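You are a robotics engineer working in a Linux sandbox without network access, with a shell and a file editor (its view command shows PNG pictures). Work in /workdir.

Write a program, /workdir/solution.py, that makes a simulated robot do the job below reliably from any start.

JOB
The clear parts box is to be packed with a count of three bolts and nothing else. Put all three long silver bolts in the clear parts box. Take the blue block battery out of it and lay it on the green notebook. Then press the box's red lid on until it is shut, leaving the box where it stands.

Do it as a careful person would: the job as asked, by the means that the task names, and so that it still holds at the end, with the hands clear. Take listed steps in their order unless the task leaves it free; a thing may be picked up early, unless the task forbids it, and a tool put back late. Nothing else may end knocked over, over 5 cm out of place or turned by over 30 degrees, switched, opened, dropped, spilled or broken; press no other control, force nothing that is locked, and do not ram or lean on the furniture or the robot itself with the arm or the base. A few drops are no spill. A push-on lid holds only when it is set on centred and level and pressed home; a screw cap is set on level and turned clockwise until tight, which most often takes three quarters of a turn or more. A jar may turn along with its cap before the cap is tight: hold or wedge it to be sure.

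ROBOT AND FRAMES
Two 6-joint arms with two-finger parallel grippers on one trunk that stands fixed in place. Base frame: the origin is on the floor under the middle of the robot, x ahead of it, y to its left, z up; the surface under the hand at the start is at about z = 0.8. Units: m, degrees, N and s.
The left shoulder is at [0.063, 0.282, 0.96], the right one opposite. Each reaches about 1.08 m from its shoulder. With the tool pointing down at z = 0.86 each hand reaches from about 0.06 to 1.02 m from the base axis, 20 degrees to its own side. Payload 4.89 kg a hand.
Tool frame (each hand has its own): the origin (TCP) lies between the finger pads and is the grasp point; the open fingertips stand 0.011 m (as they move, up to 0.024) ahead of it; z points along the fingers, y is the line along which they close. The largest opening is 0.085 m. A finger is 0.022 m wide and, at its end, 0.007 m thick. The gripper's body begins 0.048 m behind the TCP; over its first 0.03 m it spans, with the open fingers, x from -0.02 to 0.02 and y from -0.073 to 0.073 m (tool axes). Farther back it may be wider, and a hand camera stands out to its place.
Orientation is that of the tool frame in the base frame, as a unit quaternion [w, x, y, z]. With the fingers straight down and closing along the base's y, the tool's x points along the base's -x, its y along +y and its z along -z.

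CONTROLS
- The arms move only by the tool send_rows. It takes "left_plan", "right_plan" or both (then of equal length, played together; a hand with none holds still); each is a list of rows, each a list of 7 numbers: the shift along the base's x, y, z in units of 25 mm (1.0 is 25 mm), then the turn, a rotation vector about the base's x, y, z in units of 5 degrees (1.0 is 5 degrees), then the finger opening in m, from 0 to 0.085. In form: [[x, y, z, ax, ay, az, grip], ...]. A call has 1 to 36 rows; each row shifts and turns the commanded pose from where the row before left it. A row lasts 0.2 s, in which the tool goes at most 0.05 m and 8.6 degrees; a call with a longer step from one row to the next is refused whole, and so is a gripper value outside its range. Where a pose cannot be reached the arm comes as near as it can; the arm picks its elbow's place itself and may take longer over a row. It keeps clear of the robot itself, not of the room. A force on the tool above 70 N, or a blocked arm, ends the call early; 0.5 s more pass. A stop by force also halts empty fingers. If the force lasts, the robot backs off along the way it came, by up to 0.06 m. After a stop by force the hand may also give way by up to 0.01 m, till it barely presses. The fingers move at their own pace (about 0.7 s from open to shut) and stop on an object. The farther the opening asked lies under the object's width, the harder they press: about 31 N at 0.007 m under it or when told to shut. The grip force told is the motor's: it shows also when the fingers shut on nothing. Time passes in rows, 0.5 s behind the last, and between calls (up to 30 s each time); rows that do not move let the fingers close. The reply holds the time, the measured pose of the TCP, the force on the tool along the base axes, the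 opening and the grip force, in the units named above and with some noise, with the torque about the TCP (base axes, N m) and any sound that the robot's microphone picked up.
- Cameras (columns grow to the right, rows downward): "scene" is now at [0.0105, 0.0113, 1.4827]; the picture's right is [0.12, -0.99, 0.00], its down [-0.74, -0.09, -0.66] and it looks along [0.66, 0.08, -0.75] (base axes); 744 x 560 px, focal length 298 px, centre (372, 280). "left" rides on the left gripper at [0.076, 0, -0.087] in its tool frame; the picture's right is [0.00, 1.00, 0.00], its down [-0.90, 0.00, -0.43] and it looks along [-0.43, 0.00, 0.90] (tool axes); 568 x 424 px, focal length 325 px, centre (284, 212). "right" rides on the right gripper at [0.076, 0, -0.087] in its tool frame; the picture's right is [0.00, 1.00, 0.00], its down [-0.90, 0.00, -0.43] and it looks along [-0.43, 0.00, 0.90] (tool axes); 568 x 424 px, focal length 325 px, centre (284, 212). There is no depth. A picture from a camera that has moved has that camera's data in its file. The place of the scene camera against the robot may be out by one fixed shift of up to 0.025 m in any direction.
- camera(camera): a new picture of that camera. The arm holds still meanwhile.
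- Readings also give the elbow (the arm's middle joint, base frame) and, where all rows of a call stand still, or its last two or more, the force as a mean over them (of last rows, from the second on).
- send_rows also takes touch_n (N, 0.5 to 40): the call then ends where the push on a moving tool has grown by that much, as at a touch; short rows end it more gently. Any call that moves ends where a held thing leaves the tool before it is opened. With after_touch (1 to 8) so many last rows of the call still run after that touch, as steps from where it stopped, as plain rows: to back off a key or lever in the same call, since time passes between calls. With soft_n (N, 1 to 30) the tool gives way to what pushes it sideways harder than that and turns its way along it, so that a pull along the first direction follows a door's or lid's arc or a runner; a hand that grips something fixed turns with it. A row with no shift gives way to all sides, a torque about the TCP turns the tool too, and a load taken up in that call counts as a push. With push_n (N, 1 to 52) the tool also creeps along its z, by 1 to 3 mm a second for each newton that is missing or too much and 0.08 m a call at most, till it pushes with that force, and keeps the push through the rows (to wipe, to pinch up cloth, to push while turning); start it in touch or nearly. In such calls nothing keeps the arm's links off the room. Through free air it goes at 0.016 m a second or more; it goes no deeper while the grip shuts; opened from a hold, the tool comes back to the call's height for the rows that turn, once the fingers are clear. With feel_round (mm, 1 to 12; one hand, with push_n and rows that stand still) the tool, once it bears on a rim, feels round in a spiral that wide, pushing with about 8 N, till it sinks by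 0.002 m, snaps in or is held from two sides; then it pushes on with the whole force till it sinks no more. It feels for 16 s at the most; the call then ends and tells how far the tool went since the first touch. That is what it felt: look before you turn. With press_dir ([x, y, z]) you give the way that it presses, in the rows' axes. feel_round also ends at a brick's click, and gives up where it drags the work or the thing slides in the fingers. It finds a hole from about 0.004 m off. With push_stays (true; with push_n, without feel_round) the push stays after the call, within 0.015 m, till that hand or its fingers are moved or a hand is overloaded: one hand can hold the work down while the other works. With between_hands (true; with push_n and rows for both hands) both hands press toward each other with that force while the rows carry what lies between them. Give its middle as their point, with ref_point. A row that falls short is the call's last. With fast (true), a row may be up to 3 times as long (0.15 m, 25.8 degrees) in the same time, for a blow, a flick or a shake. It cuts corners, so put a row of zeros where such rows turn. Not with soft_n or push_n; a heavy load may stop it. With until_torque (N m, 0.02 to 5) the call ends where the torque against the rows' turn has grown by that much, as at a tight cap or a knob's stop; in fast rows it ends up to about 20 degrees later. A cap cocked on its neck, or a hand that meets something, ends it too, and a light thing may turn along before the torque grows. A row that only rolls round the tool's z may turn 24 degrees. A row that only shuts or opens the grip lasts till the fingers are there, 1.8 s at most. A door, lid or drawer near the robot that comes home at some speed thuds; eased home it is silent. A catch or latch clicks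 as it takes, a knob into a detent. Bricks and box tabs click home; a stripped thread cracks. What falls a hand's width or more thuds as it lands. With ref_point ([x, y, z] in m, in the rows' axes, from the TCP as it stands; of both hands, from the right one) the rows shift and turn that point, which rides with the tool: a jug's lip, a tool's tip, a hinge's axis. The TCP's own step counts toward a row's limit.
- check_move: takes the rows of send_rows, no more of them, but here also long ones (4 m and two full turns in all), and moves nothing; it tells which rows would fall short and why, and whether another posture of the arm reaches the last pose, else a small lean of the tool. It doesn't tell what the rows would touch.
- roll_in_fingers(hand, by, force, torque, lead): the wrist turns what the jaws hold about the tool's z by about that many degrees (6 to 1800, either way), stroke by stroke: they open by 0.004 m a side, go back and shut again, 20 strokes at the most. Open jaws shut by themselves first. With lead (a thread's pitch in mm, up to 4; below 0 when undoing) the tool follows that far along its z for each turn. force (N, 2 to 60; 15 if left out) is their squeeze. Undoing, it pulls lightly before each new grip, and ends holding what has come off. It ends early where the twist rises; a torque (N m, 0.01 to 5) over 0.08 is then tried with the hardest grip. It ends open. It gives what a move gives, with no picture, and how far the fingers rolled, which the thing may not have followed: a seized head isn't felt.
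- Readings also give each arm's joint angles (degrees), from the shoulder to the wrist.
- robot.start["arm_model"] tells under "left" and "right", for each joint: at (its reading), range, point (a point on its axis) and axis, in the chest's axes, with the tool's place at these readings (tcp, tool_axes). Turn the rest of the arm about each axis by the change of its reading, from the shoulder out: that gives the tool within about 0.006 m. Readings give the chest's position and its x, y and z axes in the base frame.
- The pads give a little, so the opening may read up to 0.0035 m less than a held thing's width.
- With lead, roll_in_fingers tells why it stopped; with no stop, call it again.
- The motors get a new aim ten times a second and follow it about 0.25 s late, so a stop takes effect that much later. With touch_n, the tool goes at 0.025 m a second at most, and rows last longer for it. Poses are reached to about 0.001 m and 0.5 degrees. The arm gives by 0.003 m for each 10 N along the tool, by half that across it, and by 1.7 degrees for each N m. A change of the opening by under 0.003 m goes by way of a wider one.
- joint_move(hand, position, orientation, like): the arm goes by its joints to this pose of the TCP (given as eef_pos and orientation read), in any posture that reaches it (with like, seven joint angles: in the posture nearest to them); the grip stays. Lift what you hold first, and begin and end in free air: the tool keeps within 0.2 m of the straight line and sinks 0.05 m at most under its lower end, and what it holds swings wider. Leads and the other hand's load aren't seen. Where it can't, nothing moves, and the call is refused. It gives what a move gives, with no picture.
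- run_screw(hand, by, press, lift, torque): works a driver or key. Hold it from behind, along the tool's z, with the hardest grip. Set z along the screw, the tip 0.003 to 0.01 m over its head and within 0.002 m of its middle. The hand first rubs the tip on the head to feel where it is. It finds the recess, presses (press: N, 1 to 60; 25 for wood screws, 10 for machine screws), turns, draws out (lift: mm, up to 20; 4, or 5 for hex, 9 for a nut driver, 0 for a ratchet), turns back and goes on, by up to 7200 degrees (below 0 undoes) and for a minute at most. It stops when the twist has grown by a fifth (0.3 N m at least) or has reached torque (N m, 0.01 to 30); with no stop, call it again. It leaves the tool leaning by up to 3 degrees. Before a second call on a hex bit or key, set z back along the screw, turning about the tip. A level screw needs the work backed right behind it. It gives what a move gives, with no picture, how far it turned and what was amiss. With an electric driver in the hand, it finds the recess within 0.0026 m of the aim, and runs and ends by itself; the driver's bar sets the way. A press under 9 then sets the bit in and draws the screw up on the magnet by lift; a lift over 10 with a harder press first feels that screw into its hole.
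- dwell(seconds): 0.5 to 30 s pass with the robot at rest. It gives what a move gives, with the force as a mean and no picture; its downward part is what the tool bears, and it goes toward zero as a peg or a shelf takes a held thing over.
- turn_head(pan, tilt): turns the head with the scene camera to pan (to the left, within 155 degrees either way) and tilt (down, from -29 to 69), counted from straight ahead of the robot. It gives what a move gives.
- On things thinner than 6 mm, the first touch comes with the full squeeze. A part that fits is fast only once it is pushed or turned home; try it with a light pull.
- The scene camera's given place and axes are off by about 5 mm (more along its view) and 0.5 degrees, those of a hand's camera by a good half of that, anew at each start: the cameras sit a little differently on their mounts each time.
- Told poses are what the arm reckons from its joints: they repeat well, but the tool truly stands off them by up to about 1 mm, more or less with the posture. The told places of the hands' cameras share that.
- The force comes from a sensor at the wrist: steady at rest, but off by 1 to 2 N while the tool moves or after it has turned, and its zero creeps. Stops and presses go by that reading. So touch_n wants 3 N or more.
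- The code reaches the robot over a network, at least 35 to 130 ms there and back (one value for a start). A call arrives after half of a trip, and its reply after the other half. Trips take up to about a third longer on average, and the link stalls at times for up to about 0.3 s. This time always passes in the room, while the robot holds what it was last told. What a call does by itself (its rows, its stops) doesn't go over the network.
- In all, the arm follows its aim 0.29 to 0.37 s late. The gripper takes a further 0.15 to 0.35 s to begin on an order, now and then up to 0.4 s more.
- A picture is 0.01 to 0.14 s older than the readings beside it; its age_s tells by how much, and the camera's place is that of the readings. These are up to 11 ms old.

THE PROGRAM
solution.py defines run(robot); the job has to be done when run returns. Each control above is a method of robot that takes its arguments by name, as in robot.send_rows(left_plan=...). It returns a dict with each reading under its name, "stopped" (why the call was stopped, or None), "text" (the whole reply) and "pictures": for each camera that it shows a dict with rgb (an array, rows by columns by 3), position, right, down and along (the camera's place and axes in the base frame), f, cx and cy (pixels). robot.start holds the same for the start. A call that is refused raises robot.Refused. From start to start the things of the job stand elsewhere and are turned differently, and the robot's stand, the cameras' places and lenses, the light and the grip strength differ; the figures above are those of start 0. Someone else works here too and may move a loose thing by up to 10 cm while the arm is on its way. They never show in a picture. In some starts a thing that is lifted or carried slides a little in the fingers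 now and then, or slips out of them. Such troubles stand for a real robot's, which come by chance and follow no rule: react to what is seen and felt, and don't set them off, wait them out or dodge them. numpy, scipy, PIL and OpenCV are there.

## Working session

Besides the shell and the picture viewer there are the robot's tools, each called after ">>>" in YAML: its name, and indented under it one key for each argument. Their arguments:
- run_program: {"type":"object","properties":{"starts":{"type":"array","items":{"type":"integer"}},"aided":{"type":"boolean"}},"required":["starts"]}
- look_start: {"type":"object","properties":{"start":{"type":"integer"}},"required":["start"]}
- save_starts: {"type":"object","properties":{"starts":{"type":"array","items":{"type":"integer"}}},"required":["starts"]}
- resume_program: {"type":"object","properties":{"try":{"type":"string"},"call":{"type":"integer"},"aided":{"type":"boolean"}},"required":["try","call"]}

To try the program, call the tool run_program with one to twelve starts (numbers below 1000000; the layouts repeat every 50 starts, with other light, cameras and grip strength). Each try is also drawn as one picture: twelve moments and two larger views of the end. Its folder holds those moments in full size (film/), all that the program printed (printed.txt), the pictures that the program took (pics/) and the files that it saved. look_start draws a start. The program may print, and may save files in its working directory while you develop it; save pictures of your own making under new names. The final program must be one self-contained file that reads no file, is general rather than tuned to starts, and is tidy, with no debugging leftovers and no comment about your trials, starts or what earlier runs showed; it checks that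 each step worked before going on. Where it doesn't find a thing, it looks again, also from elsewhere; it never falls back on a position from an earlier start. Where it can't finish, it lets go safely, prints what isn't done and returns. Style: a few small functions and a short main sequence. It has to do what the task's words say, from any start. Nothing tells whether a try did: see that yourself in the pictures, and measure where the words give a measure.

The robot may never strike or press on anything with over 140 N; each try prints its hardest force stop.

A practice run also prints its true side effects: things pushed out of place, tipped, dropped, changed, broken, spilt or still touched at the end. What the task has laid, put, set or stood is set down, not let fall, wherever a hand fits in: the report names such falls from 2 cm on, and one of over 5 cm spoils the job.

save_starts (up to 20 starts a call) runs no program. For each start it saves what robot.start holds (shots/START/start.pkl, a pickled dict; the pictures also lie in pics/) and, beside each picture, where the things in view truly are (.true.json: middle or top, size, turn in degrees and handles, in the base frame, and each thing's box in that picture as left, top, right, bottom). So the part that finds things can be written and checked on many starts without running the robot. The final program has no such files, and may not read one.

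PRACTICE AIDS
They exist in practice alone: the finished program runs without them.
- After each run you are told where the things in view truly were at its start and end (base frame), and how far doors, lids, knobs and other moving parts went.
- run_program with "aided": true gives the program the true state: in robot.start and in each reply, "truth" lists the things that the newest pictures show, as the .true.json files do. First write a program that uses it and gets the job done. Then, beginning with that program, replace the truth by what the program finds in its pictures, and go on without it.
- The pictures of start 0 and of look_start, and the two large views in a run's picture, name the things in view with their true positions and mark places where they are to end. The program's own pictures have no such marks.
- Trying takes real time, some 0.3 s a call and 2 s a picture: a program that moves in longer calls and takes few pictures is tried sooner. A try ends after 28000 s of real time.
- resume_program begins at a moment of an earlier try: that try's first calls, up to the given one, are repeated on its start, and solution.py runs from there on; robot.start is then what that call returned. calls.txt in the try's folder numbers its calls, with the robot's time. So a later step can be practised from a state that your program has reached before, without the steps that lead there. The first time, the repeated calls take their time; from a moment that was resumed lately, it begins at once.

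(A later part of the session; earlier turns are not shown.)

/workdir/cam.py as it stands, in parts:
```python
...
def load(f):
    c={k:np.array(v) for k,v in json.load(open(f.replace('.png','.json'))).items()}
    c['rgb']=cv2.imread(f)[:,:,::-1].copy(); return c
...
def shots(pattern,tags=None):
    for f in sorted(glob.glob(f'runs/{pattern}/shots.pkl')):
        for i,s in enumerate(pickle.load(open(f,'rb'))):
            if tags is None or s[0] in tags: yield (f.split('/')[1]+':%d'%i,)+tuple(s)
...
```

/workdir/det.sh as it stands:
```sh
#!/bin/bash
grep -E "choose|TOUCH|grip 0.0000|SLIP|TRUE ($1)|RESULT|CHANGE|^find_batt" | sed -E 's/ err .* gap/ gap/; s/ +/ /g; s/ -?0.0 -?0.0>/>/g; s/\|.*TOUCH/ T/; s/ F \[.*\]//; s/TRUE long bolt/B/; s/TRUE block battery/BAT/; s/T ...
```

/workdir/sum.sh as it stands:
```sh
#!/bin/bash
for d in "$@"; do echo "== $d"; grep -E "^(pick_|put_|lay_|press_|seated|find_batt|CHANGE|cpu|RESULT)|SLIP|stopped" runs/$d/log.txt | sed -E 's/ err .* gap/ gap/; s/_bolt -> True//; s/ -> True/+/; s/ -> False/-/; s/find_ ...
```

>>> run_program:
  starts: [0,12,13,14,15,16,17,18,19]
  aided: true

```text
start 0: the program ran to its end; ended at 241 s after 167 calls; force stops 0; side effects: none; picture: runs/027_start0/film.png
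truly, at the start (base frame, m): long bolt middle [0.63, -0.009, 0.817], turned 127.0 degrees; clear parts box middle [0.87, 0.12, 0.83], turned -135.0 degrees; long bolt middle [0.69, -0.09, 0.817], turned 127.0 degrees; long bolt middle [0.694, 0.038, 0.817], turned 127.0 degrees; block battery middle [0.845, 0.096, 0.828], turned -135.0 degrees; notebook middle [0.693, -0.027, 0.806], turned -143.0 degrees; lid middle [0.583, -0.216, 0.818], turned -135.0 degrees; pliers middle [0.638, -0.327, 0.808], turned -143.0 degrees; cross screwdriver middle [0.788, -0.18, 0.815], turned -131.0 degrees; hand brush middle [0.462, -0.169, 0.818], turned -132.0 degrees; black fan lead middle [0.801, -0.369, 0.802]; insulating tape middle [0.644, -0.502, 0.809], turned -135.0 degrees; black banana plug middle [0.916, -0.259, 0.804], turned -135.0 degrees; fan rotor middle [0.912, -0.459, 0.848], turned to 0.0 degrees (shut 0.0, open 360.0); red fan lead middle [0.934, -0.348, 0.802]; test fan middle [0.912, -0.459, 0.844], turned -135.0 degrees
truly, at the end (base frame, m): clear parts box middle [0.871, 0.121, 0.83], turned -135.0 degrees; block battery middle [0.688, -0.026, 0.822], turned 10.0 degrees; notebook middle [0.693, -0.027, 0.806], turned -143.0 degrees; lid middle [0.871, 0.121, 0.859], turned -135.0 degrees; cross screwdriver middle [0.788, -0.18, 0.815], turned -131.0 degrees; spare servo middle [0.926, -0.085, 0.821], turned -150.0 degrees; hand brush middle [0.462, -0.169, 0.818], turned -132.0 degrees; pliers middle [0.638, -0.327, 0.808], turned -143.0 degrees; spare servo middle [1.004, -0.085, 0.821], turned -110.0 degrees; insulating tape middle [0.644, -0.502, 0.809], turned -135.0 degrees; burnt out servo middle [0.979, -0.166, 0.82], turned -127.0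 degrees
truly, parts that move: fan rotor turns from 0 (shut) to 360 (open) degrees: 0 at the start, 0 to 0 on the way, 0 at the end; top tool cabinet drawer slides from 0 (shut) to 315 (open) mm: 0 at the start, 0 to 0 on the way, 0 at the end; second tool cabinet drawer slides from 0 (shut) to 315 (open) mm: 0 at the start, 0 to 0 on the way, 0 at the end

start 12: the program ran to its end; ended at 242 s after 165 calls; force stops 0; side effects: none; picture: runs/027_start12/film.png
truly, at the start (base frame, m): long bolt middle [0.749, -0.08, 0.817], turned -140.0 degrees; clear parts box middle [0.94, 0.12, 0.83], turned -135.0 degrees; long bolt middle [0.698, -0.018, 0.817], turned -140.0 degrees; block battery middle [0.916, 0.096, 0.828], turned -135.0 degrees; notebook middle [0.763, -0.016, 0.806], turned -50.0 degrees; hand brush middle [0.533, -0.169, 0.818], turned -132.0 degrees; lid middle [0.654, -0.216, 0.818], turned -135.0 degrees; pliers middle [0.709, -0.327, 0.808], turned -143.0 degrees
truly, at the end (base frame, m): clear parts box middle [0.94, 0.12, 0.83], turned -135.0 degrees; block battery middle [0.766, -0.018, 0.822], turned 9.0 degrees; notebook middle [0.763, -0.016, 0.806], turned -50.0 degrees; lid middle [0.94, 0.12, 0.859], turned -135.0 degrees; cross screwdriver middle [0.859, -0.18, 0.815], turned -131.0 degrees; spare servo middle [0.997, -0.085, 0.821], turned -150.0 degrees; hand brush middle [0.533, -0.169, 0.818], turned -132.0 degrees; pliers middle [0.709, -0.327, 0.808], turned -143.0 degrees; spare servo middle [1.075, -0.085, 0.821], turned -110.0 degrees; burnt out servo middle [1.05, -0.166, 0.82], turned -127.0 degrees
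truly, parts that move: top tool cabinet drawer slides from 0 (shut) to 315 (open) mm: 0 at the start, 0 to 0 on the way, 0 at the end; fan rotor turns from 0 (shut) to 360 (open) degrees: 0 at the start, 0 to 0 on the way, 0 at the end; second tool cabinet drawer slides from 0 (shut) to 315 (open) mm: 0 at the start, 0 to 0 on the way, 0 at the end

start 13: the program ran to its end; ended at 241 s after 158 calls; force stops 0; side effects: none; picture: runs/027_start13/film.png
truly, at the start (base frame, m): long bolt middle [0.777, -0.04, 0.817], turned -46.0 degrees; clear parts box middle [0.87, 0.12, 0.83], turned -135.0 degrees; long bolt middle [0.708, 0.032, 0.817], turned -46.0 degrees; long bolt middle [0.72, -0.096, 0.817], turned -46.0 degrees; block battery middle [0.845, 0.096, 0.828], turned -135.0 degrees; notebook middle [0.713, -0.031, 0.806], turned 44.0 degrees; pliers middle [0.638, -0.327, 0.808], turned -143.0 degrees; lid middle [0.583, -0.216, 0.818], turned -135.0 degrees; black fan lead middle [0.801, -0.369, 0.802]; insulating tape middle [0.644, -0.502, 0.809], turned -135.0 degrees; cross screwdriver middle [0.788, -0.18, 0.815], turned -131.0 degrees; hand brush middle [0.462, -0.169, 0.818], turned -132.0 degrees; fan rotor middle [0.912, -0.459, 0.848], turned to 0.0 degrees (shut 0.0, open 360.0); black banana plug middle [0.916, -0.259, 0.804], turned -135.0 degrees; test fan middle [0.912, -0.459, 0.844], turned -135.0 degrees; red fan lead middle [0.934, -0.348, 0.802]
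truly, at the end (base frame, m): clear parts box middle [0.87, 0.121, 0.83], turned -135.0 degrees; block battery middle [0.714, -0.027, 0.822], turned 11.0 degrees; notebook middle [0.713, -0.031, 0.806], turned 44.0 degrees; lid middle [0.87, 0.121, 0.859], turned -135.0 degrees; cross screwdriver middle [0.788, -0.18, 0.815], turned -131.0 degrees; spare servo middle [0.926, -0.085, 0.821], turned -150.0 degrees; hex key middle [0.979, 0.018, 0.802], turned -125.0 degrees; hand brush middle [0.462, -0.169, 0.818], turned -132.0 degrees; pliers middle [0.638, -0.327, 0.808], turned -143.0 degrees; spare servo middle [1.004, -0.085, 0.821], turned -110.0 degrees; burnt out servo middle [0.979, -0.166, 0.82], turned -127.0 degrees; insulating tape middle [0.644, -0.502, 0.809], turned -135.0 degrees; black banana plug middle [0.916, -0.259, 0.804], turned -135.0 degrees; black fan lead middle [0.801, -0.369, 0.802]
truly, parts that move: fan rotor turns from 0 (shut) to 360 (open) degrees: 0 at the start, 0 to 0 on the way, 0 at the end; top tool cabinet drawer slides from 0 (shut) to 315 (open) mm: 0 at the start, 0 to 0 on the way, 0 at the end; second tool cabinet drawer slides from 0 (shut) to 315 (open) mm: 0 at the start, 0 to 0 on the way, 0 at the end

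start 14: the program ran to its end; ended at 286 s after 226 calls; force stops 0; side effects: block battery was dropped, not set down; block battery was let fall 5 cm into its place; picture: runs/027_start14/film.png
truly, at the start (base frame, m): long bolt middle [0.755, 0.004, 0.817], turned -45.0 degrees; clear parts box middle [0.905, 0.156, 0.83], turned -135.0 degrees; long bolt middle [0.685, 0.075, 0.817], turned -45.0 degrees; long bolt middle [0.698, -0.052, 0.817], turned -45.0 degrees; block battery middle [0.88, 0.131, 0.828], turned -135.0 degrees; notebook middle [0.69, 0.013, 0.806], turned 45.0 degrees; hand brush middle [0.498, -0.133, 0.818], turned -132.0 degrees; lid middle [0.619, -0.18, 0.818], turned -135.0 degrees; pliers middle [0.673, -0.291, 0.808], turned -143.0 degrees
truly, at the end (base frame, m): long bolt middle [0.914, 0.166, 0.806], turned -60.0 degrees; clear parts box middle [0.9, 0.153, 0.83], turned -135.0 degrees; long bolt middle [0.909, 0.165, 0.81], turned -31.0 degrees; long bolt middle [0.921, 0.176, 0.806], turned -52.0 degrees; block battery middle [0.854, 0.122, 0.829], turned -44.0 degrees; notebook middle [0.691, 0.013, 0.806], turned 45.0 degrees; hex key middle [1.015, 0.053, 0.802], turned -125.0 degrees; spare servo middle [0.962, -0.049, 0.821], turned -150.0 degrees; spare servo middle [1.039, -0.049, 0.821], turned -110.0 degrees; cross screwdriver middle [0.824, -0.145, 0.815], turned -131.0 degrees; burnt out servo middle [1.015, -0.131, 0.82], turned -127.0 degrees; controller board middle [1.191, 0.034, 0.807], turned -133.0 degrees; breadboard middle [1.175, -0.031, 0.804], turned -129.0 degrees; lid middle [0.619, -0.18, 0.818], turned -135.0 degrees; insulating tape middle [0.679, -0.467, 0.809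], turned -135.0 degrees
truly, parts that move: fan rotor turns from 0 (shut) to 360 (open) degrees: 0 at the start, 0 to 0 on the way, 0 at the end; top tool cabinet drawer slides from 0 (shut) to 315 (open) mm: 0 at the start, 0 to 0 on the way, 0 at the end
Stopped: the battery does not lie on the notebook. Not done: laying the battery on the notebook, shutting the lid, checking the battery.

start 15: the program ran to its end; ended at 235 s after 158 calls; force stops 0; side effects: none; picture: runs/027_start15/film.png
truly, at the start (base frame, m): long bolt middle [0.815, 0.082, 0.817], turned -36.0 degrees; clear parts box middle [0.94, 0.191, 0.83], turned -135.0 degrees; long bolt middle [0.734, 0.141, 0.817], turned -36.0 degrees; long bolt middle [0.768, 0.017, 0.817], turned -36.0 degrees; block battery middle [0.916, 0.166, 0.828], turned -135.0 degrees; notebook middle [0.75, 0.08, 0.806], turned 54.0 degrees; hand brush middle [0.533, -0.098, 0.818], turned -132.0 degrees; lid middle [0.654, -0.145, 0.818], turned -135.0 degrees; pliers middle [0.709, -0.256, 0.808], turned -143.0 degrees; cross screwdriver middle [0.859, -0.109, 0.815], turned -131.0 degrees
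truly, at the end (base frame, m): clear parts box middle [0.94, 0.191, 0.83], turned -135.0 degrees; block battery middle [0.752, 0.082, 0.822], turned 10.0 degrees; notebook middle [0.75, 0.08, 0.806], turned 54.0 degrees; lid middle [0.94, 0.191, 0.859], turned -135.0 degrees; cross screwdriver middle [0.859, -0.109, 0.815], turned -131.0 degrees; spare servo middle [0.997, -0.014, 0.821], turned -150.0 degrees; hand brush middle [0.533, -0.098, 0.818], turned -132.0 degrees; pliers middle [0.709, -0.256, 0.808], turned -143.0 degrees; spare servo middle [1.075, -0.014, 0.821], turned -110.0 degrees; burnt out servo middle [1.05, -0.095, 0.82], turned -127.0 degrees
truly, parts that move: fan rotor turns from 0 (shut) to 360 (open) degrees: 0 at the start, 0 to 0 on the way, 0 at the end; top tool cabinet drawer slides from 0 (shut) to 315 (open) mm: 0 at the start, 0 to 0 on the way, 0 at the end; upper arm link turns from 15 (shut) to 165 (open) degrees: 42.8 at the start, 42.8 to 42.8 on the way, 42.8 at the end; second tool cabinet drawer slides from 0 (shut) to 315 (open) mm: 0 at the start, 0 to 0 on the way, 0 at the end; board socket slides from 0 (shut) to 0 (open) mm: -0 at the start, -0 to -0 on the way, -0 at the end

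start 16: the program ran to its end; ended at 238 s after 161 calls; force stops 0; side effects: none; picture: runs/027_start16/film.png
truly, at the start (base frame, m): long bolt middle [0.679, -0.012, 0.817], turned 134.0 degrees; clear parts box middle [0.905, 0.156, 0.83], turned -135.0 degrees; long bolt middle [0.748, -0.083, 0.817], turned 134.0 degrees; long bolt middle [0.736, 0.044, 0.817], turned 134.0 degrees; block battery middle [0.88, 0.131, 0.828], turned -135.0 degrees; notebook middle [0.743, -0.021, 0.806], turned -136.0 degrees; pliers middle [0.673, -0.291, 0.808], turned -143.0 degrees; lid middle [0.619, -0.18, 0.818], turned -135.0 degrees; insulating tape middle [0.679, -0.467, 0.809], turned -135.0 degrees; hand brush middle [0.498, -0.133, 0.818], turned -132.0 degrees; black fan lead middle [0.836, -0.333, 0.802]; cross screwdriver middle [0.824, -0.145, 0.815], turned -131.0 degrees; fan rotor middle [0.948, -0.424, 0.848], turned to 0.0 degrees (shut 0.0, open 360.0)
truly, at the end (base frame, m): clear parts box middle [0.906, 0.156, 0.83], turned -135.0 degrees; block battery middle [0.74, -0.019, 0.822], turned 10.0 degrees; notebook middle [0.743, -0.021, 0.806], turned -136.0 degrees; cross screwdriver middle [0.824, -0.145, 0.815], turned -131.0 degrees; lid middle [0.906, 0.156, 0.859], turned -135.0 degrees; spare servo middle [0.962, -0.049, 0.821], turned -150.0 degrees; hand brush middle [0.498, -0.133, 0.818], turned -132.0 degrees; pliers middle [0.673, -0.291, 0.808], turned -143.0 degrees; hex key middle [1.015, 0.053, 0.802], turned -125.0 degrees; burnt out servo middle [1.015, -0.131, 0.82], turned -127.0 degrees; black fan lead middle [0.836, -0.333, 0.802]; insulating tape middle [0.679, -0.467, 0.809], turned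 -135.0 degrees
truly, parts that move: fan rotor turns from 0 (shut) to 360 (open) degrees: 0 at the start, 0 to 0 on the way, 0 at the end; top tool cabinet drawer slides from 0 (shut) to 315 (open) mm: 0 at the start, 0 to 0 on the way, 0 at the end; second tool cabinet drawer slides from 0 (shut) to 315 (open) mm: 0 at the start, 0 to 0 on the way, 0 at the end; board socket slides from 0 (shut) to 0 (open) mm: -0 at the start, -0 to -0 on the way, -0 at the end

start 17: the program ran to its end; ended at 246 s after 167 calls; force stops 0; side effects: none; picture: runs/027_start17/film.png
truly, at the start (base frame, m): long bolt middle [0.765, 0.11, 0.817], turned -32.0 degrees; clear parts box middle [0.905, 0.226, 0.83], turned -135.0 degrees; long bolt middle [0.68, 0.163, 0.817], turned -32.0 degrees; long bolt middle [0.722, 0.042, 0.817], turned -32.0 degrees; block battery middle [0.88, 0.202, 0.828], turned -135.0 degrees; notebook middle [0.7, 0.103, 0.806], turned 58.0 degrees; hand brush middle [0.498, -0.063, 0.818], turned -132.0 degrees; lid middle [0.619, -0.11, 0.818], turned -135.0 degrees; pliers middle [0.673, -0.221, 0.808], turned -143.0 degrees
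truly, at the end (base frame, m): clear parts box middle [0.905, 0.228, 0.83], turned -135.0 degrees; block battery middle [0.701, 0.108, 0.822], turned 10.0 degrees; notebook middle [0.7, 0.103, 0.806], turned 58.0 degrees; lid middle [0.905, 0.228, 0.859], turned -135.0 degrees; cross screwdriver middle [0.824, -0.074, 0.815], turned -131.0 degrees; hand brush middle [0.498, -0.063, 0.818], turned -132.0 degrees; spare servo middle [0.962, 0.021, 0.821], turned -150.0 degrees; hex key middle [1.015, 0.124, 0.802], turned -125.0 degrees; pliers middle [0.673, -0.221, 0.808], turned -143.0 degrees; spare servo middle [1.039, 0.021, 0.821], turned -110.0 degrees; burnt out servo middle [1.015, -0.06, 0.82], turned -127.0 degrees
truly, parts that move: fan rotor turns from 0 (shut) to 360 (open) degrees: 0 at the start, 0 to 0 on the way, 0 at the end; top tool cabinet drawer slides from 0 (shut) to 315 (open) mm: 0 at the start, 0 to 0 on the way, 0 at the end; upper arm link turns from 15 (shut) to 165 (open) degrees: 42.8 at the start, 42.8 to 42.8 on the way, 42.8 at the end; second tool cabinet drawer slides from 0 (shut) to 315 (open) mm: 0 at the start, 0 to 0 on the way, 0 at the end

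start 18: the program ran to its end; ended at 229 s after 161 calls; force stops 0; side effects: none; picture: runs/027_start18/film.png
truly, at the start (base frame, m): long bolt middle [0.677, 0.109, 0.817], turned 137.0 degrees; clear parts box middle [0.905, 0.226, 0.83], turned -135.0 degrees; long bolt middle [0.749, 0.04, 0.817], turned 137.0 degrees; long bolt middle [0.732, 0.167, 0.817], turned 137.0 degrees; block battery middle [0.88, 0.202, 0.828], turned -135.0 degrees; notebook middle [0.742, 0.103, 0.806], turned -133.0 degrees; lid middle [0.619, -0.109, 0.818], turned -135.0 degrees; hand brush middle [0.498, -0.062, 0.818], turned -132.0 degrees; pliers middle [0.674, -0.221, 0.808], turned -143.0 degrees; cross screwdriver middle [0.824, -0.074, 0.815], turned -131.0 degrees; insulating tape middle [0.679, -0.396, 0.809], turned -135.0 degrees; black fan lead middle [0.836, -0.263, 0.802]
truly, at the end (base frame, m): clear parts box middle [0.906, 0.228, 0.83], turned -135.0 degrees; block battery middle [0.739, 0.104, 0.822], turned 10.0 degrees; notebook middle [0.742, 0.102, 0.806], turned -133.0 degrees; lid middle [0.906, 0.228, 0.859], turned -135.0 degrees; cross screwdriver middle [0.824, -0.074, 0.815], turned -131.0 degrees; spare servo middle [0.962, 0.021, 0.821], turned -150.0 degrees; hex key middle [1.015, 0.124, 0.802], turned -125.0 degrees; hand brush middle [0.498, -0.062, 0.818], turned -132.0 degrees; pliers middle [0.674, -0.221, 0.808], turned -143.0 degrees; spare servo middle [1.039, 0.021, 0.821], turned -110.0 degrees; burnt out servo middle [1.015, -0.06, 0.82], turned -127.0 degrees; black banana plug middle [0.952, -0.153, 0.804], turned -135.0 degrees
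truly, parts that move: fan rotor turns from 0 (shut) to 360 (open) degrees: 0 at the start, 0 to 0 on the way, 0 at the end; top tool cabinet drawer slides from 0 (shut) to 315 (open) mm: 0 at the start, 0 to 0 on the way, 0 at the end; second tool cabinet drawer slides from 0 (shut) to 315 (open) mm: 0 at the start, 0 to 0 on the way, 0 at the end

start 19: the program ran to its end; ended at 253 s after 158 calls; force stops 0; side effects: none; picture: runs/027_start19/film.png
truly, at the start (base frame, m): long bolt middle [0.808, 0.018, 0.817], turned -25.0 degrees; clear parts box middle [0.905, 0.156, 0.83], turned -135.0 degrees; long bolt middle [0.718, 0.06, 0.817], turned -25.0 degrees; long bolt middle [0.774, -0.054, 0.817], turned -25.0 degrees; block battery middle [0.88, 0.131, 0.828], turned -135.0 degrees; notebook middle [0.745, 0.004, 0.806], turned 65.0 degrees; lid middle [0.619, -0.18, 0.818], turned -135.0 degrees; pliers middle [0.674, -0.291, 0.808], turned -143.0 degrees; hand brush middle [0.498, -0.133, 0.818], turned -132.0 degrees; insulating tape middle [0.679, -0.467, 0.809], turned -135.0 degrees; black fan lead middle [0.836, -0.333, 0.802]; cross screwdriver middle [0.824, -0.145, 0.815], turned -131.0 degrees
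truly, at the end (base frame, m): clear parts box middle [0.905, 0.156, 0.83], turned -135.0 degrees; block battery middle [0.746, 0.008, 0.822], turned 10.0 degrees; notebook middle [0.745, 0.004, 0.806], turned 65.0 degrees; lid middle [0.905, 0.156, 0.859], turned -135.0 degrees; cross screwdriver middle [0.824, -0.145, 0.815], turned -131.0 degrees; spare servo middle [0.962, -0.049, 0.821], turned -150.0 degrees; hand brush middle [0.498, -0.133, 0.818], turned -132.0 degrees; pliers middle [0.674, -0.291, 0.808], turned -143.0 degrees; spare servo middle [1.039, -0.049, 0.821], turned -110.0 degrees; burnt out servo middle [1.015, -0.131, 0.82], turned -127.0 degrees; insulating tape middle [0.679, -0.467, 0.809], turned -135.0 degrees
truly, parts that move: fan rotor turns from 0 (shut) to 360 (open) degrees: 0 at the start, 0 to 0 on the way, 0 at the end; top tool cabinet drawer slides from 0 (shut) to 315 (open) mm: 0 at the start, 0 to 0 on the way, 0 at the end; second tool cabinet drawer slides from 0 (shut) to 315 (open) mm: 0 at the start, 0 to 0 on the way, 0 at the end
```

```bash
cd /workdir && ./sum.sh 027_start{0,12,13,14,15,16,17,18,19}; grep -n "find_battery" runs/027_start14/log.txt | head -3
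```

```text
== 027_start0
pick;put;T230;pick;put;T188;pick;put;T67;standing;lay_battery+;flat;z799.3-;pick_lid+;z842.2+;z841.6+;press_lid+;z840.4+;flat;cpu 12 shots 36;
== 027_start12
pick;put;T280;pick;put;T178;pick;put;T97;standing;lay_battery+;flat;z799.1-;pick_lid+;z842.6+;z841.8+;press_lid+;z839.9+;flat;cpu 12 shots 33;
== 027_start13
pick;put;T203;pick;put;T273;pick;put;T147;standing;lay_battery+;flat;z799.2-;pick_lid+;z842.7+;z841.7+;press_lid+;z840.5+;flat;cpu 12 shots 33;
== 027_start14
pick;  t49 move <719.2 -30.5 909.7> SLIP ;put_bolt-;F0;pick;put;T195;pick;put;T250;pick;put;T147;standing;  t156 move <869.2 140.6 920.8> SLIP ;lay_battery-;flat;  t179 move <767.6 67.2 876.9> SLIP ;lay_battery-;standing;lay_battery-;standing;lay_battery-;standing;lay_battery-;standing;lay_battery-;standing;lay_battery-;standing;lay_battery-;cpu 16 shots 41;
Stopped: the battery does not lie on the notebook. Not done: laying the battery on the notebook, shutting the lid, checking the battery.
== 027_start15
pick;put;T237;pick;put;T178;pick;put;T243;standing;lay_battery+;flat;z799.4-;pick_lid+;z843.1+;z841.2+;press_lid+;z840.6+;flat;cpu 12 shots 33;
== 027_start16
pick;put;T252;pick;put;T261;pick;put;T201;standing;lay_battery+;flat;z799.9-;pick_lid+;z842.7+;z842.3+;press_lid+;z841.0+;flat;cpu 12 shots 34;
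== 027_start17
pick;put;T296;pick;put;T210;pick;put;T274;standing;lay_battery+;flat;z799.0-;pick_lid+;z842.5+;z841.6+;press_lid+;z840.2+;flat;cpu 13 shots 36;
== 027_start18
pick;put;T232;pick;put;T136;pick;put;T203;standing;lay_battery+;flat;z799.4-;pick_lid+;z842.7+;z841.5+;press_lid+;z840.6+;flat;cpu 12 shots 34;
== 027_start19
pick;put;T254;pick;put;T175;pick;put;T162;standing;lay_battery+;flat;z799.3-;pick_lid+;z842.7+;z841.5+;press_lid+;z840.4+;flat;cpu 12 shots 33;
144:  look #21 view<find_battery
147:  look #22 view<find_battery
149:find_battery -> [standing battery <880.0 130.7 804.0|44.8 0.0 0.0>]
```

```bash
cd /workdir && n=$(grep -n "find_battery" runs/027_start14/log.txt | head -1 | cut -d: -f1); sed -n "$n,+75p" runs/027_start14/log.txt | cut -c1-170
```

```text
  look #21 view<find_battery
fit standing battery -> [0.85 <880.1 131.0 804.0|45.2 0.0 0.0>]
  t143 move <843.7 167.0 915.9|134.9 -11.1 -10.5> err [-0.4  0.  -0.4] gap 0.0853 F [ 0. -0.  0.]  
  look #22 view<find_battery
fit standing battery -> [0.975 <880.0 130.7 804.0|44.8 0.0 0.0>]
find_battery -> [standing battery <880.0 130.7 804.0|44.8 0.0 0.0>]
choose_grip -> [<870.2 140.5 856.4|-45.2 -19.9 -19.7> 0.0372]
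  t149 move <870.1 140.4 911.2|-44.9 -20.0 -19.5> err [-0.1 -0.1  1.2] gap 0.0376 F [-12.  -8.  -7.]  
  t152 feel <869.7 140.3 855.9|-45.5 -20.2 -19.8> err [-0.5 -0.2 -0.5] gap 0.0376 F [ 1. -0.  1.]  
  grip 0.0000 -> 0.0265 F [ 0. -0.  0.]  
  t155 move <869.7 140.7 922.5|-45.5 -20.2 -19.8> err [0.  0.4 0.3] gap 0.0 F [ 0. -0. -0.]  
  t156 move <869.2 140.6 920.8|-45.5 -20.2 -19.7> err [182.8  96.3  59.9] gap 0.0 F [ 1. -0. -1.] SLIP 
lay_battery -> False
  grip 0.0080 -> 0.008 F [ 0.  0. -0.]  
  t158 move <869.5 140.7 962.5|-45.5 -20.2 -19.8> err [ 0.  -0.3  0.2] gap 0.008 F [ 0. -0. -0.]  
  t164 move <869.3 192.6 1027.3|135.0 -10.6 -10.7> err [0.9 0.9 1. ] gap 0.0853 F [13.  7.  7.]  
      TRUE long bolt [0.915, 0.166, 0.806] -59.0 150
      TRUE clear parts box [0.902, 0.153, 0.83] -135.0 0
      TRUE long bolt [0.911, 0.165, 0.81] -31.0 16
      TRUE long bolt [0.922, 0.176, 0.806] -51.0 150
      TRUE block battery [0.895, 0.156, 0.817] -35.0 84
  look #23 view<locate
fit box -> [0.9958 <901.5 152.8 800.0|45.3 0.0 0.0>]
  t166 move <833.2 176.9 976.3|134.9 -10.6 -10.6> err [-0.   0.3  0. ] gap 0.0853 F [13.  8.  7.]  
  look #24 view<find_battery
fit standing battery -> [0.4708 <890.0 150.0 804.0|56.8 0.0 0.0>]
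fit flat battery -> [0.9875 <892.9 155.1 804.0|55.4 0.0 0.0>]
  t167 move <857.0 190.3 917.0|134.9 -10.6 -10.6> err [ 0.  -0.8  0.7] gap 0.0853 F [13.  7.  7.]  
  look #25 view<find_battery
fit standing battery -> [0.4875 <888.9 153.6 804.0|56.5 0.0 0.0>]
fit flat battery -> [0.9625 <893.2 155.0 804.0|55.6 0.0 0.0>]
find_battery -> [flat battery <893.2 155.0 804.0|55.6 0.0 0.0>]
choose_grip -> [<893.2 155.0 831.1|145.6 0.0 0.0> 0.0588]
  t170 move <893.4 155.6 909.4|145.7 0.2 0.2> err [ 0.2  0.6 -0.6] gap 0.0592 F [13.  7.  7.]  
  t173 feel <893.3 155.8 831.4|145.7 0.2 0.2> err [0.1 0.8 0.3] gap 0.0592 F [-0. -1.  1.]  
  grip 0.0000 -> 0.0491 F [-0. -0.  0.]  
  t177 move <893.5 155.8 897.4|145.8 -0.1 -0.1> err [-0.2  0.1 -0.4] gap 0.0491 F [-0. -0. -1.]  
  t179 move <767.6 67.2 876.9|145.8 -0.2 0.2> err [75.9 52.4 11.1] gap 0.0 F [ 0.  0. -1.] SLIP 
lay_battery -> False
  grip 0.0080 -> 0.008 F [ 0. -0.  0.]  
  t181 move <768.4 68.0 918.8|145.7 -0.2 0.1> err [-0.1 -0.1 -0.2] gap 0.008 F [ 0. -1.  0.]  
  t184 move <865.8 188.8 1026.1|135.0 -10.6 -10.4> err [ 0.3  0.  -0.2] gap 0.0848 F [ 0. -0. -0.]  
      TRUE long bolt [0.914, 0.166, 0.806] -60.0 150
      TRUE clear parts box [0.9, 0.153, 0.83] -136.0 0
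      TRUE long bolt [0.909, 0.164, 0.81] -32.0 14
      TRUE long bolt [0.921, 0.176, 0.806] -52.0 150
      TRUE block battery [0.854, 0.122, 0.829] -45.0 151
  look #26 view<locate
fit box -> [1 <899.7 153.3 800.0|44.1 0.0 0.0>]
  t186 move <731.9 102.2 976.4|135.0 -10.7 -10.6> err [ 0.3 -1.   0.1] gap 0.0848 F [ 0.  0. -0.]  
  look #27 view<find_battery
fit standing battery -> [0.4125 <852.6 113.3 800.0|126.9 0.0 0.0>]
fit edgewise battery -> [0.425 <854.8 123.7 800.0|128.1 0.0 0.0>]
  t189 move <816.9 149.7 916.3|134.9 -10.2 -10.8> err [0.3 0.4 0. ] gap 0.0848 F [ 0. -0.  0.]  
  look #28 view<find_battery
fit standing battery -> [0.5833 <850.8 112.6 804.0|135.4 0.0 0.0>]
find_battery -> [standing battery <850.8 112.6 804.0|-44.6 0.0 0.0>]
choose_grip -> [<841.0 102.8 856.4|45.4 19.9 -19.6> 0.0372]
  t194 move <840.5 102.5 910.6|45.7 20.2 -19.4> err [-0.5 -0.3  0.6] gap 0.0376 F [-7. -4. -3.]  
  t196 feel <840.4 102.3 886.1|45.4 20.0 -19.6> err [-0.6 -0.5 29.7] gap 0.0376 F [0. 0. 1.] TOUCH 
lay_battery -> False
  grip 0.0456 -> 0.0456 F [ 0. -0.  0.]  
  t198 move <840.2 102.4 925.7|45.4 20.0 -19.6> err [-0.2  0.  -0.4] gap 0.0456 F [-0.  0. -0.]  
  t202 move <864.2 189.1 1026.5|134.8 -10.6 -10.9> err [ 0.5 -0.2  0.2] gap 0.0853 F [7. 4. 3.]  
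      TRUE long bolt [0.909, 0.165, 0.81] -31.0 14
      TRUE block battery [0.854, 0.122, 0.829] -44.0 151
  look #29 view<locate
fit box -> [0.9875 <899.5 152.9 800.0|44.1 0.0 0.0>]
  t203 move <804.5 139.2 976.5|135.3 -10.6 -10.4> err [0.1 0.9 0.2] gap 0.0853 F [7. 4. 3.]  
  look #30 view<find_battery
fit standing battery -> [0.6375 <851.3 113.1 800.0|131.6 0.0 0.0>]
  t205 move <814.6 148.1 916.8|135.2 -10.7 -10.8> err [-0.7 -1.   0.5] gap 0.0853 F [7. 4. 3.]  
  look #31 view<find_battery
fit standing battery -> [0.6167 <851.2 112.7 804.0|135.3 0.0 0.0>]
find_battery -> [standing battery <851.2 112.7 804.0|-44.7 0.0 0.0>]
choose_grip -> [<841.2 122.6 856.9|-44.7 -19.7 -19.9> 0.027]
```

View /workdir/runs/027_start14/film.png

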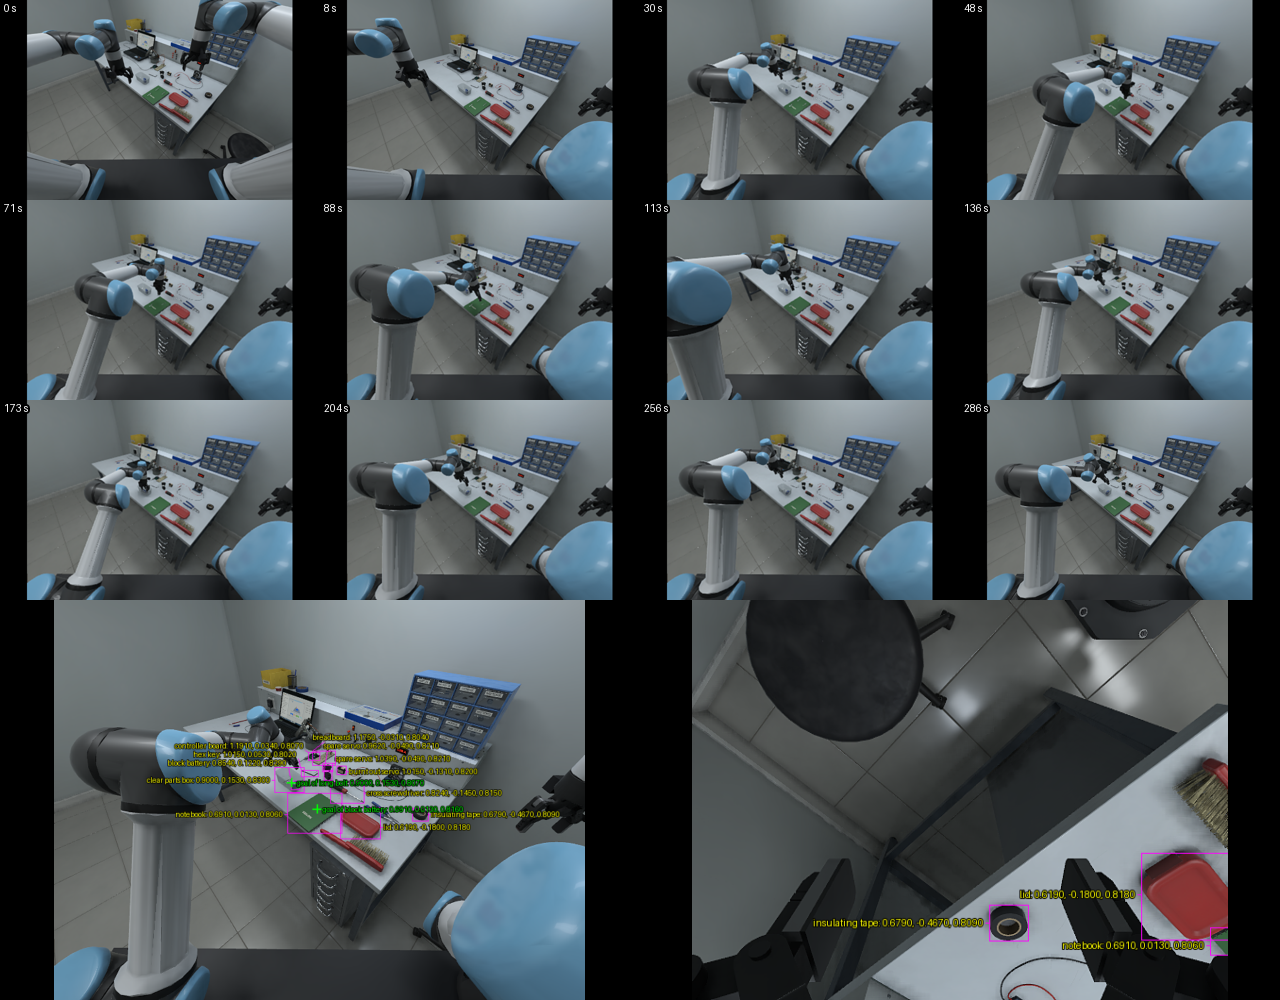

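```bash
cd /workdir && cat tv.py; ./det.sh "bl" < runs/027_start14/log.txt | tr ';' '\n' | tail -24; ls runs/027_start14/pics | tail -40 | tr '\n' ' '; tail -80 runs/027_start14/calls.txt | head -5
```

```text
from core import *
import core
from cam import shots,tile,save
import pickle,time,tr,sys
np.set_printoptions(suppress=True,precision=2,linewidth=200)
NAMES={'box':'clear parts box','lid':'lid','notebook':'notebook','battery':'block battery','bolt':'long bolt'}
def true(T,name):
    r=[t for t in T if t['name']==NAMES[name]]
    if name=='bolt': return r
    if not r: return None
    t=r[0]; c=t['centre']
    return pose((c[0],c[1],{'lid':c[2]-0.018,'battery':c[2]-0.002}.get(name,0.8)),t['yaw'])
def err(f,t): return np.r_[(inv(t)@f)[:3,3]*1000,(yaw_of(f)-yaw_of(t)+90)%180-90]
def show(v): return np.r_[v[:3,3]*1000,Rotation.from_matrix(v[:3,:3]).as_euler('ZYX',degrees=True)].round(1)
class Fake:
    def __init__(s,x):
        s.x=x; s.start={'left_eef_pos':x[4],'left_orientation':np.roll(Rotation.from_matrix(x[5]).as_quat(),1),'left_finger_gap':x[6]}
    def camera(s,camera): return {'pictures':{'left':s.x[2]}}
def hand_of(x):
    h=Hand(Fake(x),'left')
    if len(x)>7: h.mount=x[7]
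    return h
def draw(p,name,g,reach=8):
    im=np.uint8(np.nan_to_num(p.rgb)).copy(); pts,n,fo,_=edges(p,name,g,reach)
    cv2.polylines(im,[cv2.convexHull(np.int32(p.project(place(g,corners(BODIES[name])))))],True,(0,255,255))
    for u in fo: cv2.circle(im,tuple(np.int32(u).tolist()),2,(255,255,0),-1)
    return im
G [<893.2 155.0 831.1|145.6> 0.0588]
 g 0.0491 
 t179 move <767.6 67.2 876.9|145.8 -0.2 0.2> gap 0.0 SLIP 
 BAT [0.854, 0.122, 0.829] -45.0 151
 [standing <850.8 112.6 804.0|-44.6>]
G [<841.0 102.8 856.4|45.4 19.9 -19.6> 0.0372]
 t196 feel <840.4 102.3 886.1 T 
 BAT [0.854, 0.122, 0.829] -44.0 151
 [standing <851.2 112.7 804.0|-44.7>]
G [<841.2 122.6 856.9|-44.7 -19.7 -19.9> 0.027]
 t214 feel <841.4 122.9 887.0 T 
 [standing <850.8 112.9 804.0|-46.7>]
G [<840.7 103.4 856.4|43.3 19.2 -20.4> 0.0372]
 t230 feel <840.5 103.0 886.1 T 
 [standing <851.3 112.5 804.0|-44.1>]
G [<841.2 122.4 856.9|-44.1 -19.5 -20.1> 0.027]
 t248 feel <841.9 122.6 887.0 T 
 [standing <850.7 112.9 804.0|-46.7>]
G [<840.7 103.4 856.4|43.3 19.2 -20.4> 0.0372]
 t264 feel <840.7 103.4 886.0 T 
 [standing <851.6 112.6 800.0|-47.9>]
G [<842.2 123.0 852.9|-47.9 -20.8 -18.8> 0.027]
 t281 feel <842.6 123.2 887.0 T 

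132_left.json 132_left.png 135_left.json 135_left.png 149_left.json 149_left.png 152_left.json 152_left.png 155_left.json 155_left.png 168_left.json 168_left.png 171_left.json 171_left.png 174_left.json 174_left.png 184_left.json 184_left.png 187_left.json 187_left.png 191_left.json 191_left.png 201_left.json 201_left.png 204_left.json 204_left.png 215_left.json 215_left.png 218_left.json 218_left.png 221_left.json 221_left.png 233_left.json 233_left.png 236_left.json 236_left.png 247_left.json 247_left.png 250_left.json 250_left.png 147 189.4 s send_rows
148 189.5 s camera
149 189.9 s check_move
150 190.0 s check_move
151 193.6 s send_rows
```

```bash
cd /workdir && cat cam.py | head -40; cat > t.py <<'E'
from tv import *
S=pickle.load(open('runs/027_start14/shots.pkl','rb'))
ims=[S[i][1]['rgb'] for i in (25,26,27,28)]
cv2.imwrite('o.png',np.vstack([np.hstack(ims[:2]),np.hstack(ims[2:])])[...,::-1])
E
python t.py
```

```text
import json,numpy as np,cv2
def load(f):
    c={k:np.array(v) for k,v in json.load(open(f.replace('.png','.json'))).items()}
    c['rgb']=cv2.imread(f)[:,:,::-1].copy(); return c
def ray(c,u,v): return c['along']+c['right']*(u-c['cx'])/c['f']+c['down']*(v-c['cy'])/c['f']
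def hit(c,u,v,n,d):
    r=ray(c,u,v); n=np.array(n); return c['position']+r*(d-n@c['position'])/(n@r)
def proj(c,P):
    d=np.asarray(P)-c['position']; z=d@c['along']
    return np.stack([c['cx']+c['f']*(d@c['right'])/z,c['cy']+c['f']*(d@c['down'])/z],-1)
def ortho(c,o,ex,ey,w,h,res=0.0002):
    X,Y=np.meshgrid((np.arange(int(w/res))-int(w/res)/2)*res,(np.arange(int(h/res))-int(h/res)/2)*res)
    P=np.array(o)+X[...,None]*np.array(ex)+Y[...,None]*np.array(ey)
    uv=proj(c,P).astype(np.float32)
    return cv2.remap(c['rgb'],uv[...,0],uv[...,1],cv2.INTER_CUBIC)
def grid(im,res=0.0002,step=0.01):
    im=im.copy(); h,w=im.shape[:2]; s=int(round(step/res))
    for k in range(-30,31):
        x=w//2+k*s; y=h//2+k*s
        if 0<=x<w: im[::4,x]=(0,255,255); cv2.putText(im,str(int(k*step*1000)),(x+1,10),0,0.33,(255,255,0))
        if 0<=y<h: im[y,::4]=(0,255,255); cv2.putText(im,str(int(k*step*1000)),(1,y-1),0,0.33,(255,255,0))
    return im
def save(f,im): cv2.imwrite(f,im[:,:,::-1] if im.ndim==3 else im)
import pickle,glob
def shots(pattern,tags=None):
    for f in sorted(glob.glob(f'runs/{pattern}/shots.pkl')):
        for i,s in enumerate(pickle.load(open(f,'rb'))):
            if tags is None or s[0] in tags: yield (f.split('/')[1]+':%d'%i,)+tuple(s)
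def tile(ims,nc,f,scale=1,labels=None):
    ims=[cv2.resize(i if i.ndim==3 else np.dstack([i]*3),None,fx=scale,fy=scale,interpolation=cv2.INTER_AREA if scale<1 else cv2.INTER_CUBIC) for i in ims]
    h=max(i.shape[0] for i in ims); w=max(i.shape[1] for i in ims)
    W=np.zeros((h*((len(ims)+nc-1)//nc),w*nc,3),np.uint8)
    for k,i in enumerate(ims):
        i=np.ascontiguousarray(i)
        if labels: cv2.putText(i,labels[k],(2,12),0,0.42,(0,0,0),3); cv2.putText(i,labels[k],(2,12),0,0.42,(255,255,0))
        W[h*(k//nc):h*(k//nc)+i.shape[0],w*(k%nc):w*(k%nc)+i.shape[1]]=i
    save(f,W)
```

View /workdir/o.png

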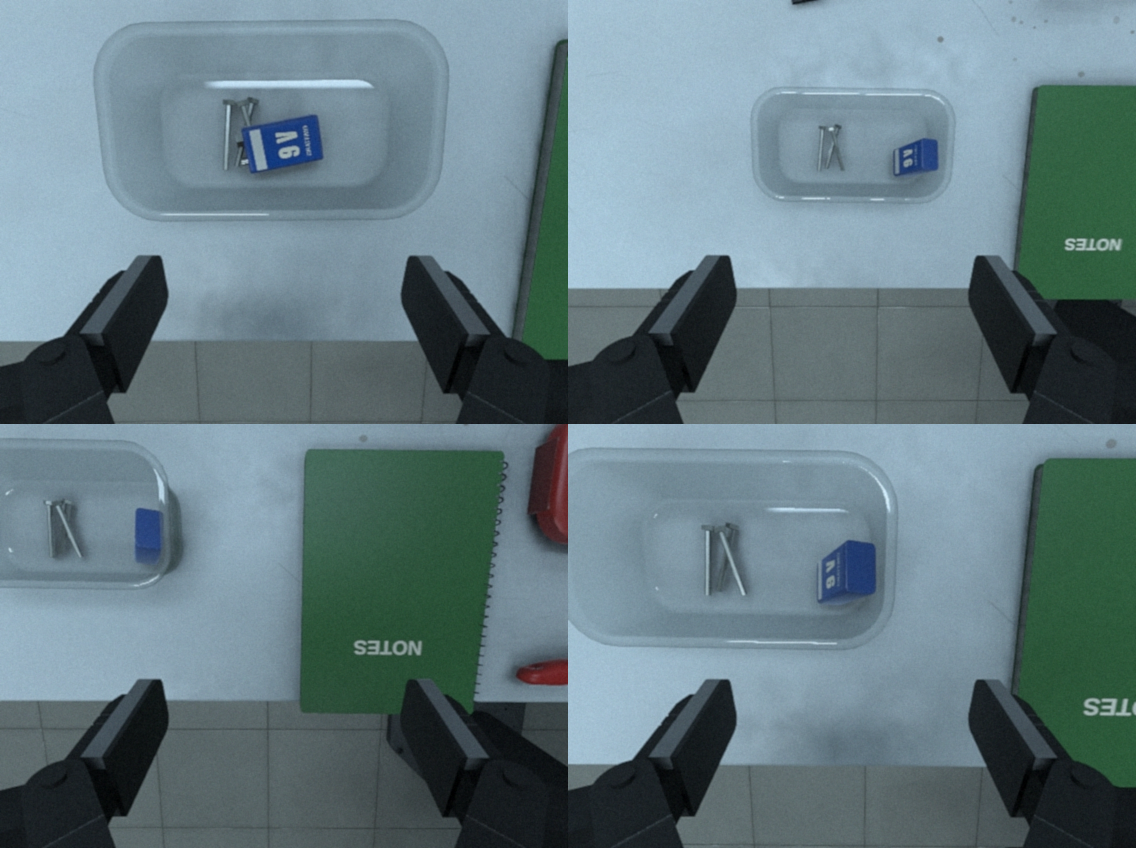

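```bash
cd /workdir && ls runs/027_start14; for d in runs/01[6-9]* runs/02*; do s=$(grep -B3 -A1 SLIP $d/log.txt 2>/dev/null | grep -E "SLIP|grip 0.0000" | sed -E 's/ err .* gap/ gap/; s/ F \[.*\]//; s/ +/ /g; s/\|[^>]*>/>/' | tr '\n' ';'); [ -n "$s" ] && echo "$d $s"; done; sed -n 112,146p runs/027_start14/calls.txt | tr '\n' ';'
```

```text
calls.txt
film
film.png
log.txt
pics
printed.txt
shots.pkl
solution.py
runs/016_start7  grip 0.0000 -> 0.004 ; t47 move <847.5 136.3 914.2> gap 0.0 SLIP ; grip 0.0000 -> 0.05 ; t226 move <550.3 -247.9 920.2> gap 0.0 SLIP ; grip 0.0000 -> 0.05 ; t250 move <553.2 -244.2 919.8> gap 0.0 SLIP ; t276 move <561.0 -233.9 921.0> gap 0.0 SLIP ;
runs/017_start8  grip 0.0000 -> 0.0036 ; t50 move <823.8 158.6 913.1> gap 0.0 SLIP ;
runs/017_start9  grip 0.0000 -> 0.0037 ; t84 move <740.7 25.5 912.5> gap 0.0 SLIP ;
runs/021_start15  grip 0.0000 -> 0.05 ; t112 move <778.7 30.8 891.3> gap 0.0 SLIP ;
runs/022_start12  grip 0.0000 -> 0.0 ; t124 move <852.4 73.6 839.6> gap 0.0 SLIP ; grip 0.0000 -> 0.0 ; t242 move <819.3 -70.5 845.9> gap 0.0 SLIP ; grip 0.0000 -> 0.0 ; t274 move <813.4 -73.2 846.3> gap 0.0 SLIP ; grip 0.0000 -> 0.0 ; t304 move <812.5 -73.4 847.3> gap 0.0 SLIP ; grip 0.0000 -> 0.0 ; t341 move <812.3 -73.0 853.6> gap 0.0 SLIP ; grip 0.0000 -> 0.0 ; t371 move <813.7 -73.6 846.2> gap 0.0 SLIP ; grip 0.0000 -> 0.0 ; t401 move <812.7 -72.6 853.1> gap 0.0 SLIP ; grip 0.0000 -> 0.0 ; t431 move <812.6 -73.5 852.8> gap 0.0 SLIP ; grip 0.0000 -> 0.0 ; t462 move <812.6 -73.0 846.2> gap 0.0 SLIP ; grip 0.0000 -> 0.0 ; t493 move <811.3 -73.1 852.3> gap 0.0 SLIP ; grip 0.0000 -> 0.0 ; t523 move <812.5 -74.8 846.1> gap 0.0 SLIP ; grip 0.0000 -> 0.0 ; t553 move <812.1 -73.8 853.5> gap 0.0 SLIP ; grip 0.0000 -> 0.0 ; t583 move <812.7 -73.7 853.3> gap 0.0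 SLIP ; grip 0.0000 -> 0.0 ; t614 move <813.6 -74.3 852.8> gap 0.0 SLIP ; grip 0.0000 -> 0.0 ; t692 move <820.5 -75.3 844.5> gap 0.0 SLIP ;
runs/022_start13  grip 0.0000 -> 0.0 ; t149 move <753.6 5.9 858.2> gap 0.0 SLIP ; grip 0.0000 -> 0.0 ; t168 move <754.0 5.2 860.7> gap 0.0 SLIP ; grip 0.0000 -> 0.0 ; t209 move <755.0 5.0 859.8> gap 0.0 SLIP ; grip 0.0000 -> 0.0 ; t228 move <754.5 5.3 858.3> gap 0.0 SLIP ; grip 0.0000 -> 0.0 ; t246 move <754.8 6.1 860.2> gap 0.0 SLIP ; grip 0.0000 -> 0.0 ; t272 move <754.4 6.9 860.8> gap 0.0 SLIP ; grip 0.0000 -> 0.0 ; t291 move <755.1 6.7 858.4> gap 0.0 SLIP ; grip 0.0000 -> 0.0 ; t310 move <755.8 6.7 859.8> gap 0.0 SLIP ; grip 0.0000 -> 0.0 ; t369 move <756.5 6.4 869.4> gap 0.0 SLIP ; grip 0.0000 -> 0.0 ; t407 move <755.6 7.8 858.1> gap 0.0 SLIP ; grip 0.0000 -> 0.0 ; t427 move <757.2 7.6 857.6> gap 0.0 SLIP ; grip 0.0000 -> 0.0 ; t447 move <757.1 8.2 861.1> gap 0.0 SLIP ; grip 0.0000 -> 0.0 ; t486 move <758.8 8.8 858.3> gap 0.0 SLIP ; grip 0.0000 -> 0.0 ; t506 move <758.4 7.9 868.0> gap 0.0 SLIP ;
runs/022_start15  grip 0.0000 -> 0.004 ; t130 move <891.6 148.1 911.8> gap 0.0 SLIP ; grip 0.0000 -> 0.0 ; t183 move <866.5 89.5 848.4> gap 0.0 SLIP ;
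runs/023_start13  t75 move <715.7 -51.9 910.3> gap 0.0 SLIP ;
runs/023_start14  t328 move <747.5 -24.1 910.1> gap 0.0 SLIP ;
runs/023_start15  grip 0.0000 -> 0.004 ; t110 move <814.3 83.3 889.3> gap 0.0 SLIP ;
runs/024_start15  grip 0.0000 -> 0.0293 ; t248 move <752.1 95.8 883.7> gap 0.0 SLIP ; grip 0.0000 -> 0.0265 ; t270 move <752.3 95.5 922.9> gap 0.0 SLIP ; grip 0.0000 -> 0.0445 ; t353 move <751.5 82.5 882.6> gap 0.0 SLIP ;
runs/027_start14  t49 move <719.2 -30.5 909.7> gap 0.0 SLIP ; grip 0.0000 -> 0.0265 ; t156 move <869.2 140.6 920.8> gap 0.0 SLIP ; grip 0.0000 -> 0.0491 ; t179 move <767.6 67.2 876.9> gap 0.0 SLIP ;
112 141.5 s check_move;113 142.9 s send_rows;114 142.9 s camera;115 143.4 s check_move;116 149.3 s send_rows;117 152.3 s send_rows;118 153.9 s send_rows;119 155.0 s send_rows;120 155.8 s send_rows;121 157.2 s send_rows;122 158.3 s send_rows;123 158.4 s check_move;124 164.3 s send_rows;125 164.4 s camera;126 164.6 s check_move;127 165.7 s send_rows;128 165.8 s camera;129 166.3 s check_move;130 167.4 s send_rows;131 167.5 s camera;132 168.0 s check_move;133 169.5 s send_rows;134 173.4 s send_rows;135 175.5 s send_rows;136 176.6 s send_rows;137 178.9 s send_rows;138 180.3 s send_rows;139 181.4 s send_rows;140 181.5 s check_move;141 183.5 s send_rows;142 183.5 s camera;143 183.7 s check_move;144 186.4 s send_rows;145 186.5 s camera;146 186.9 s check_move;
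```

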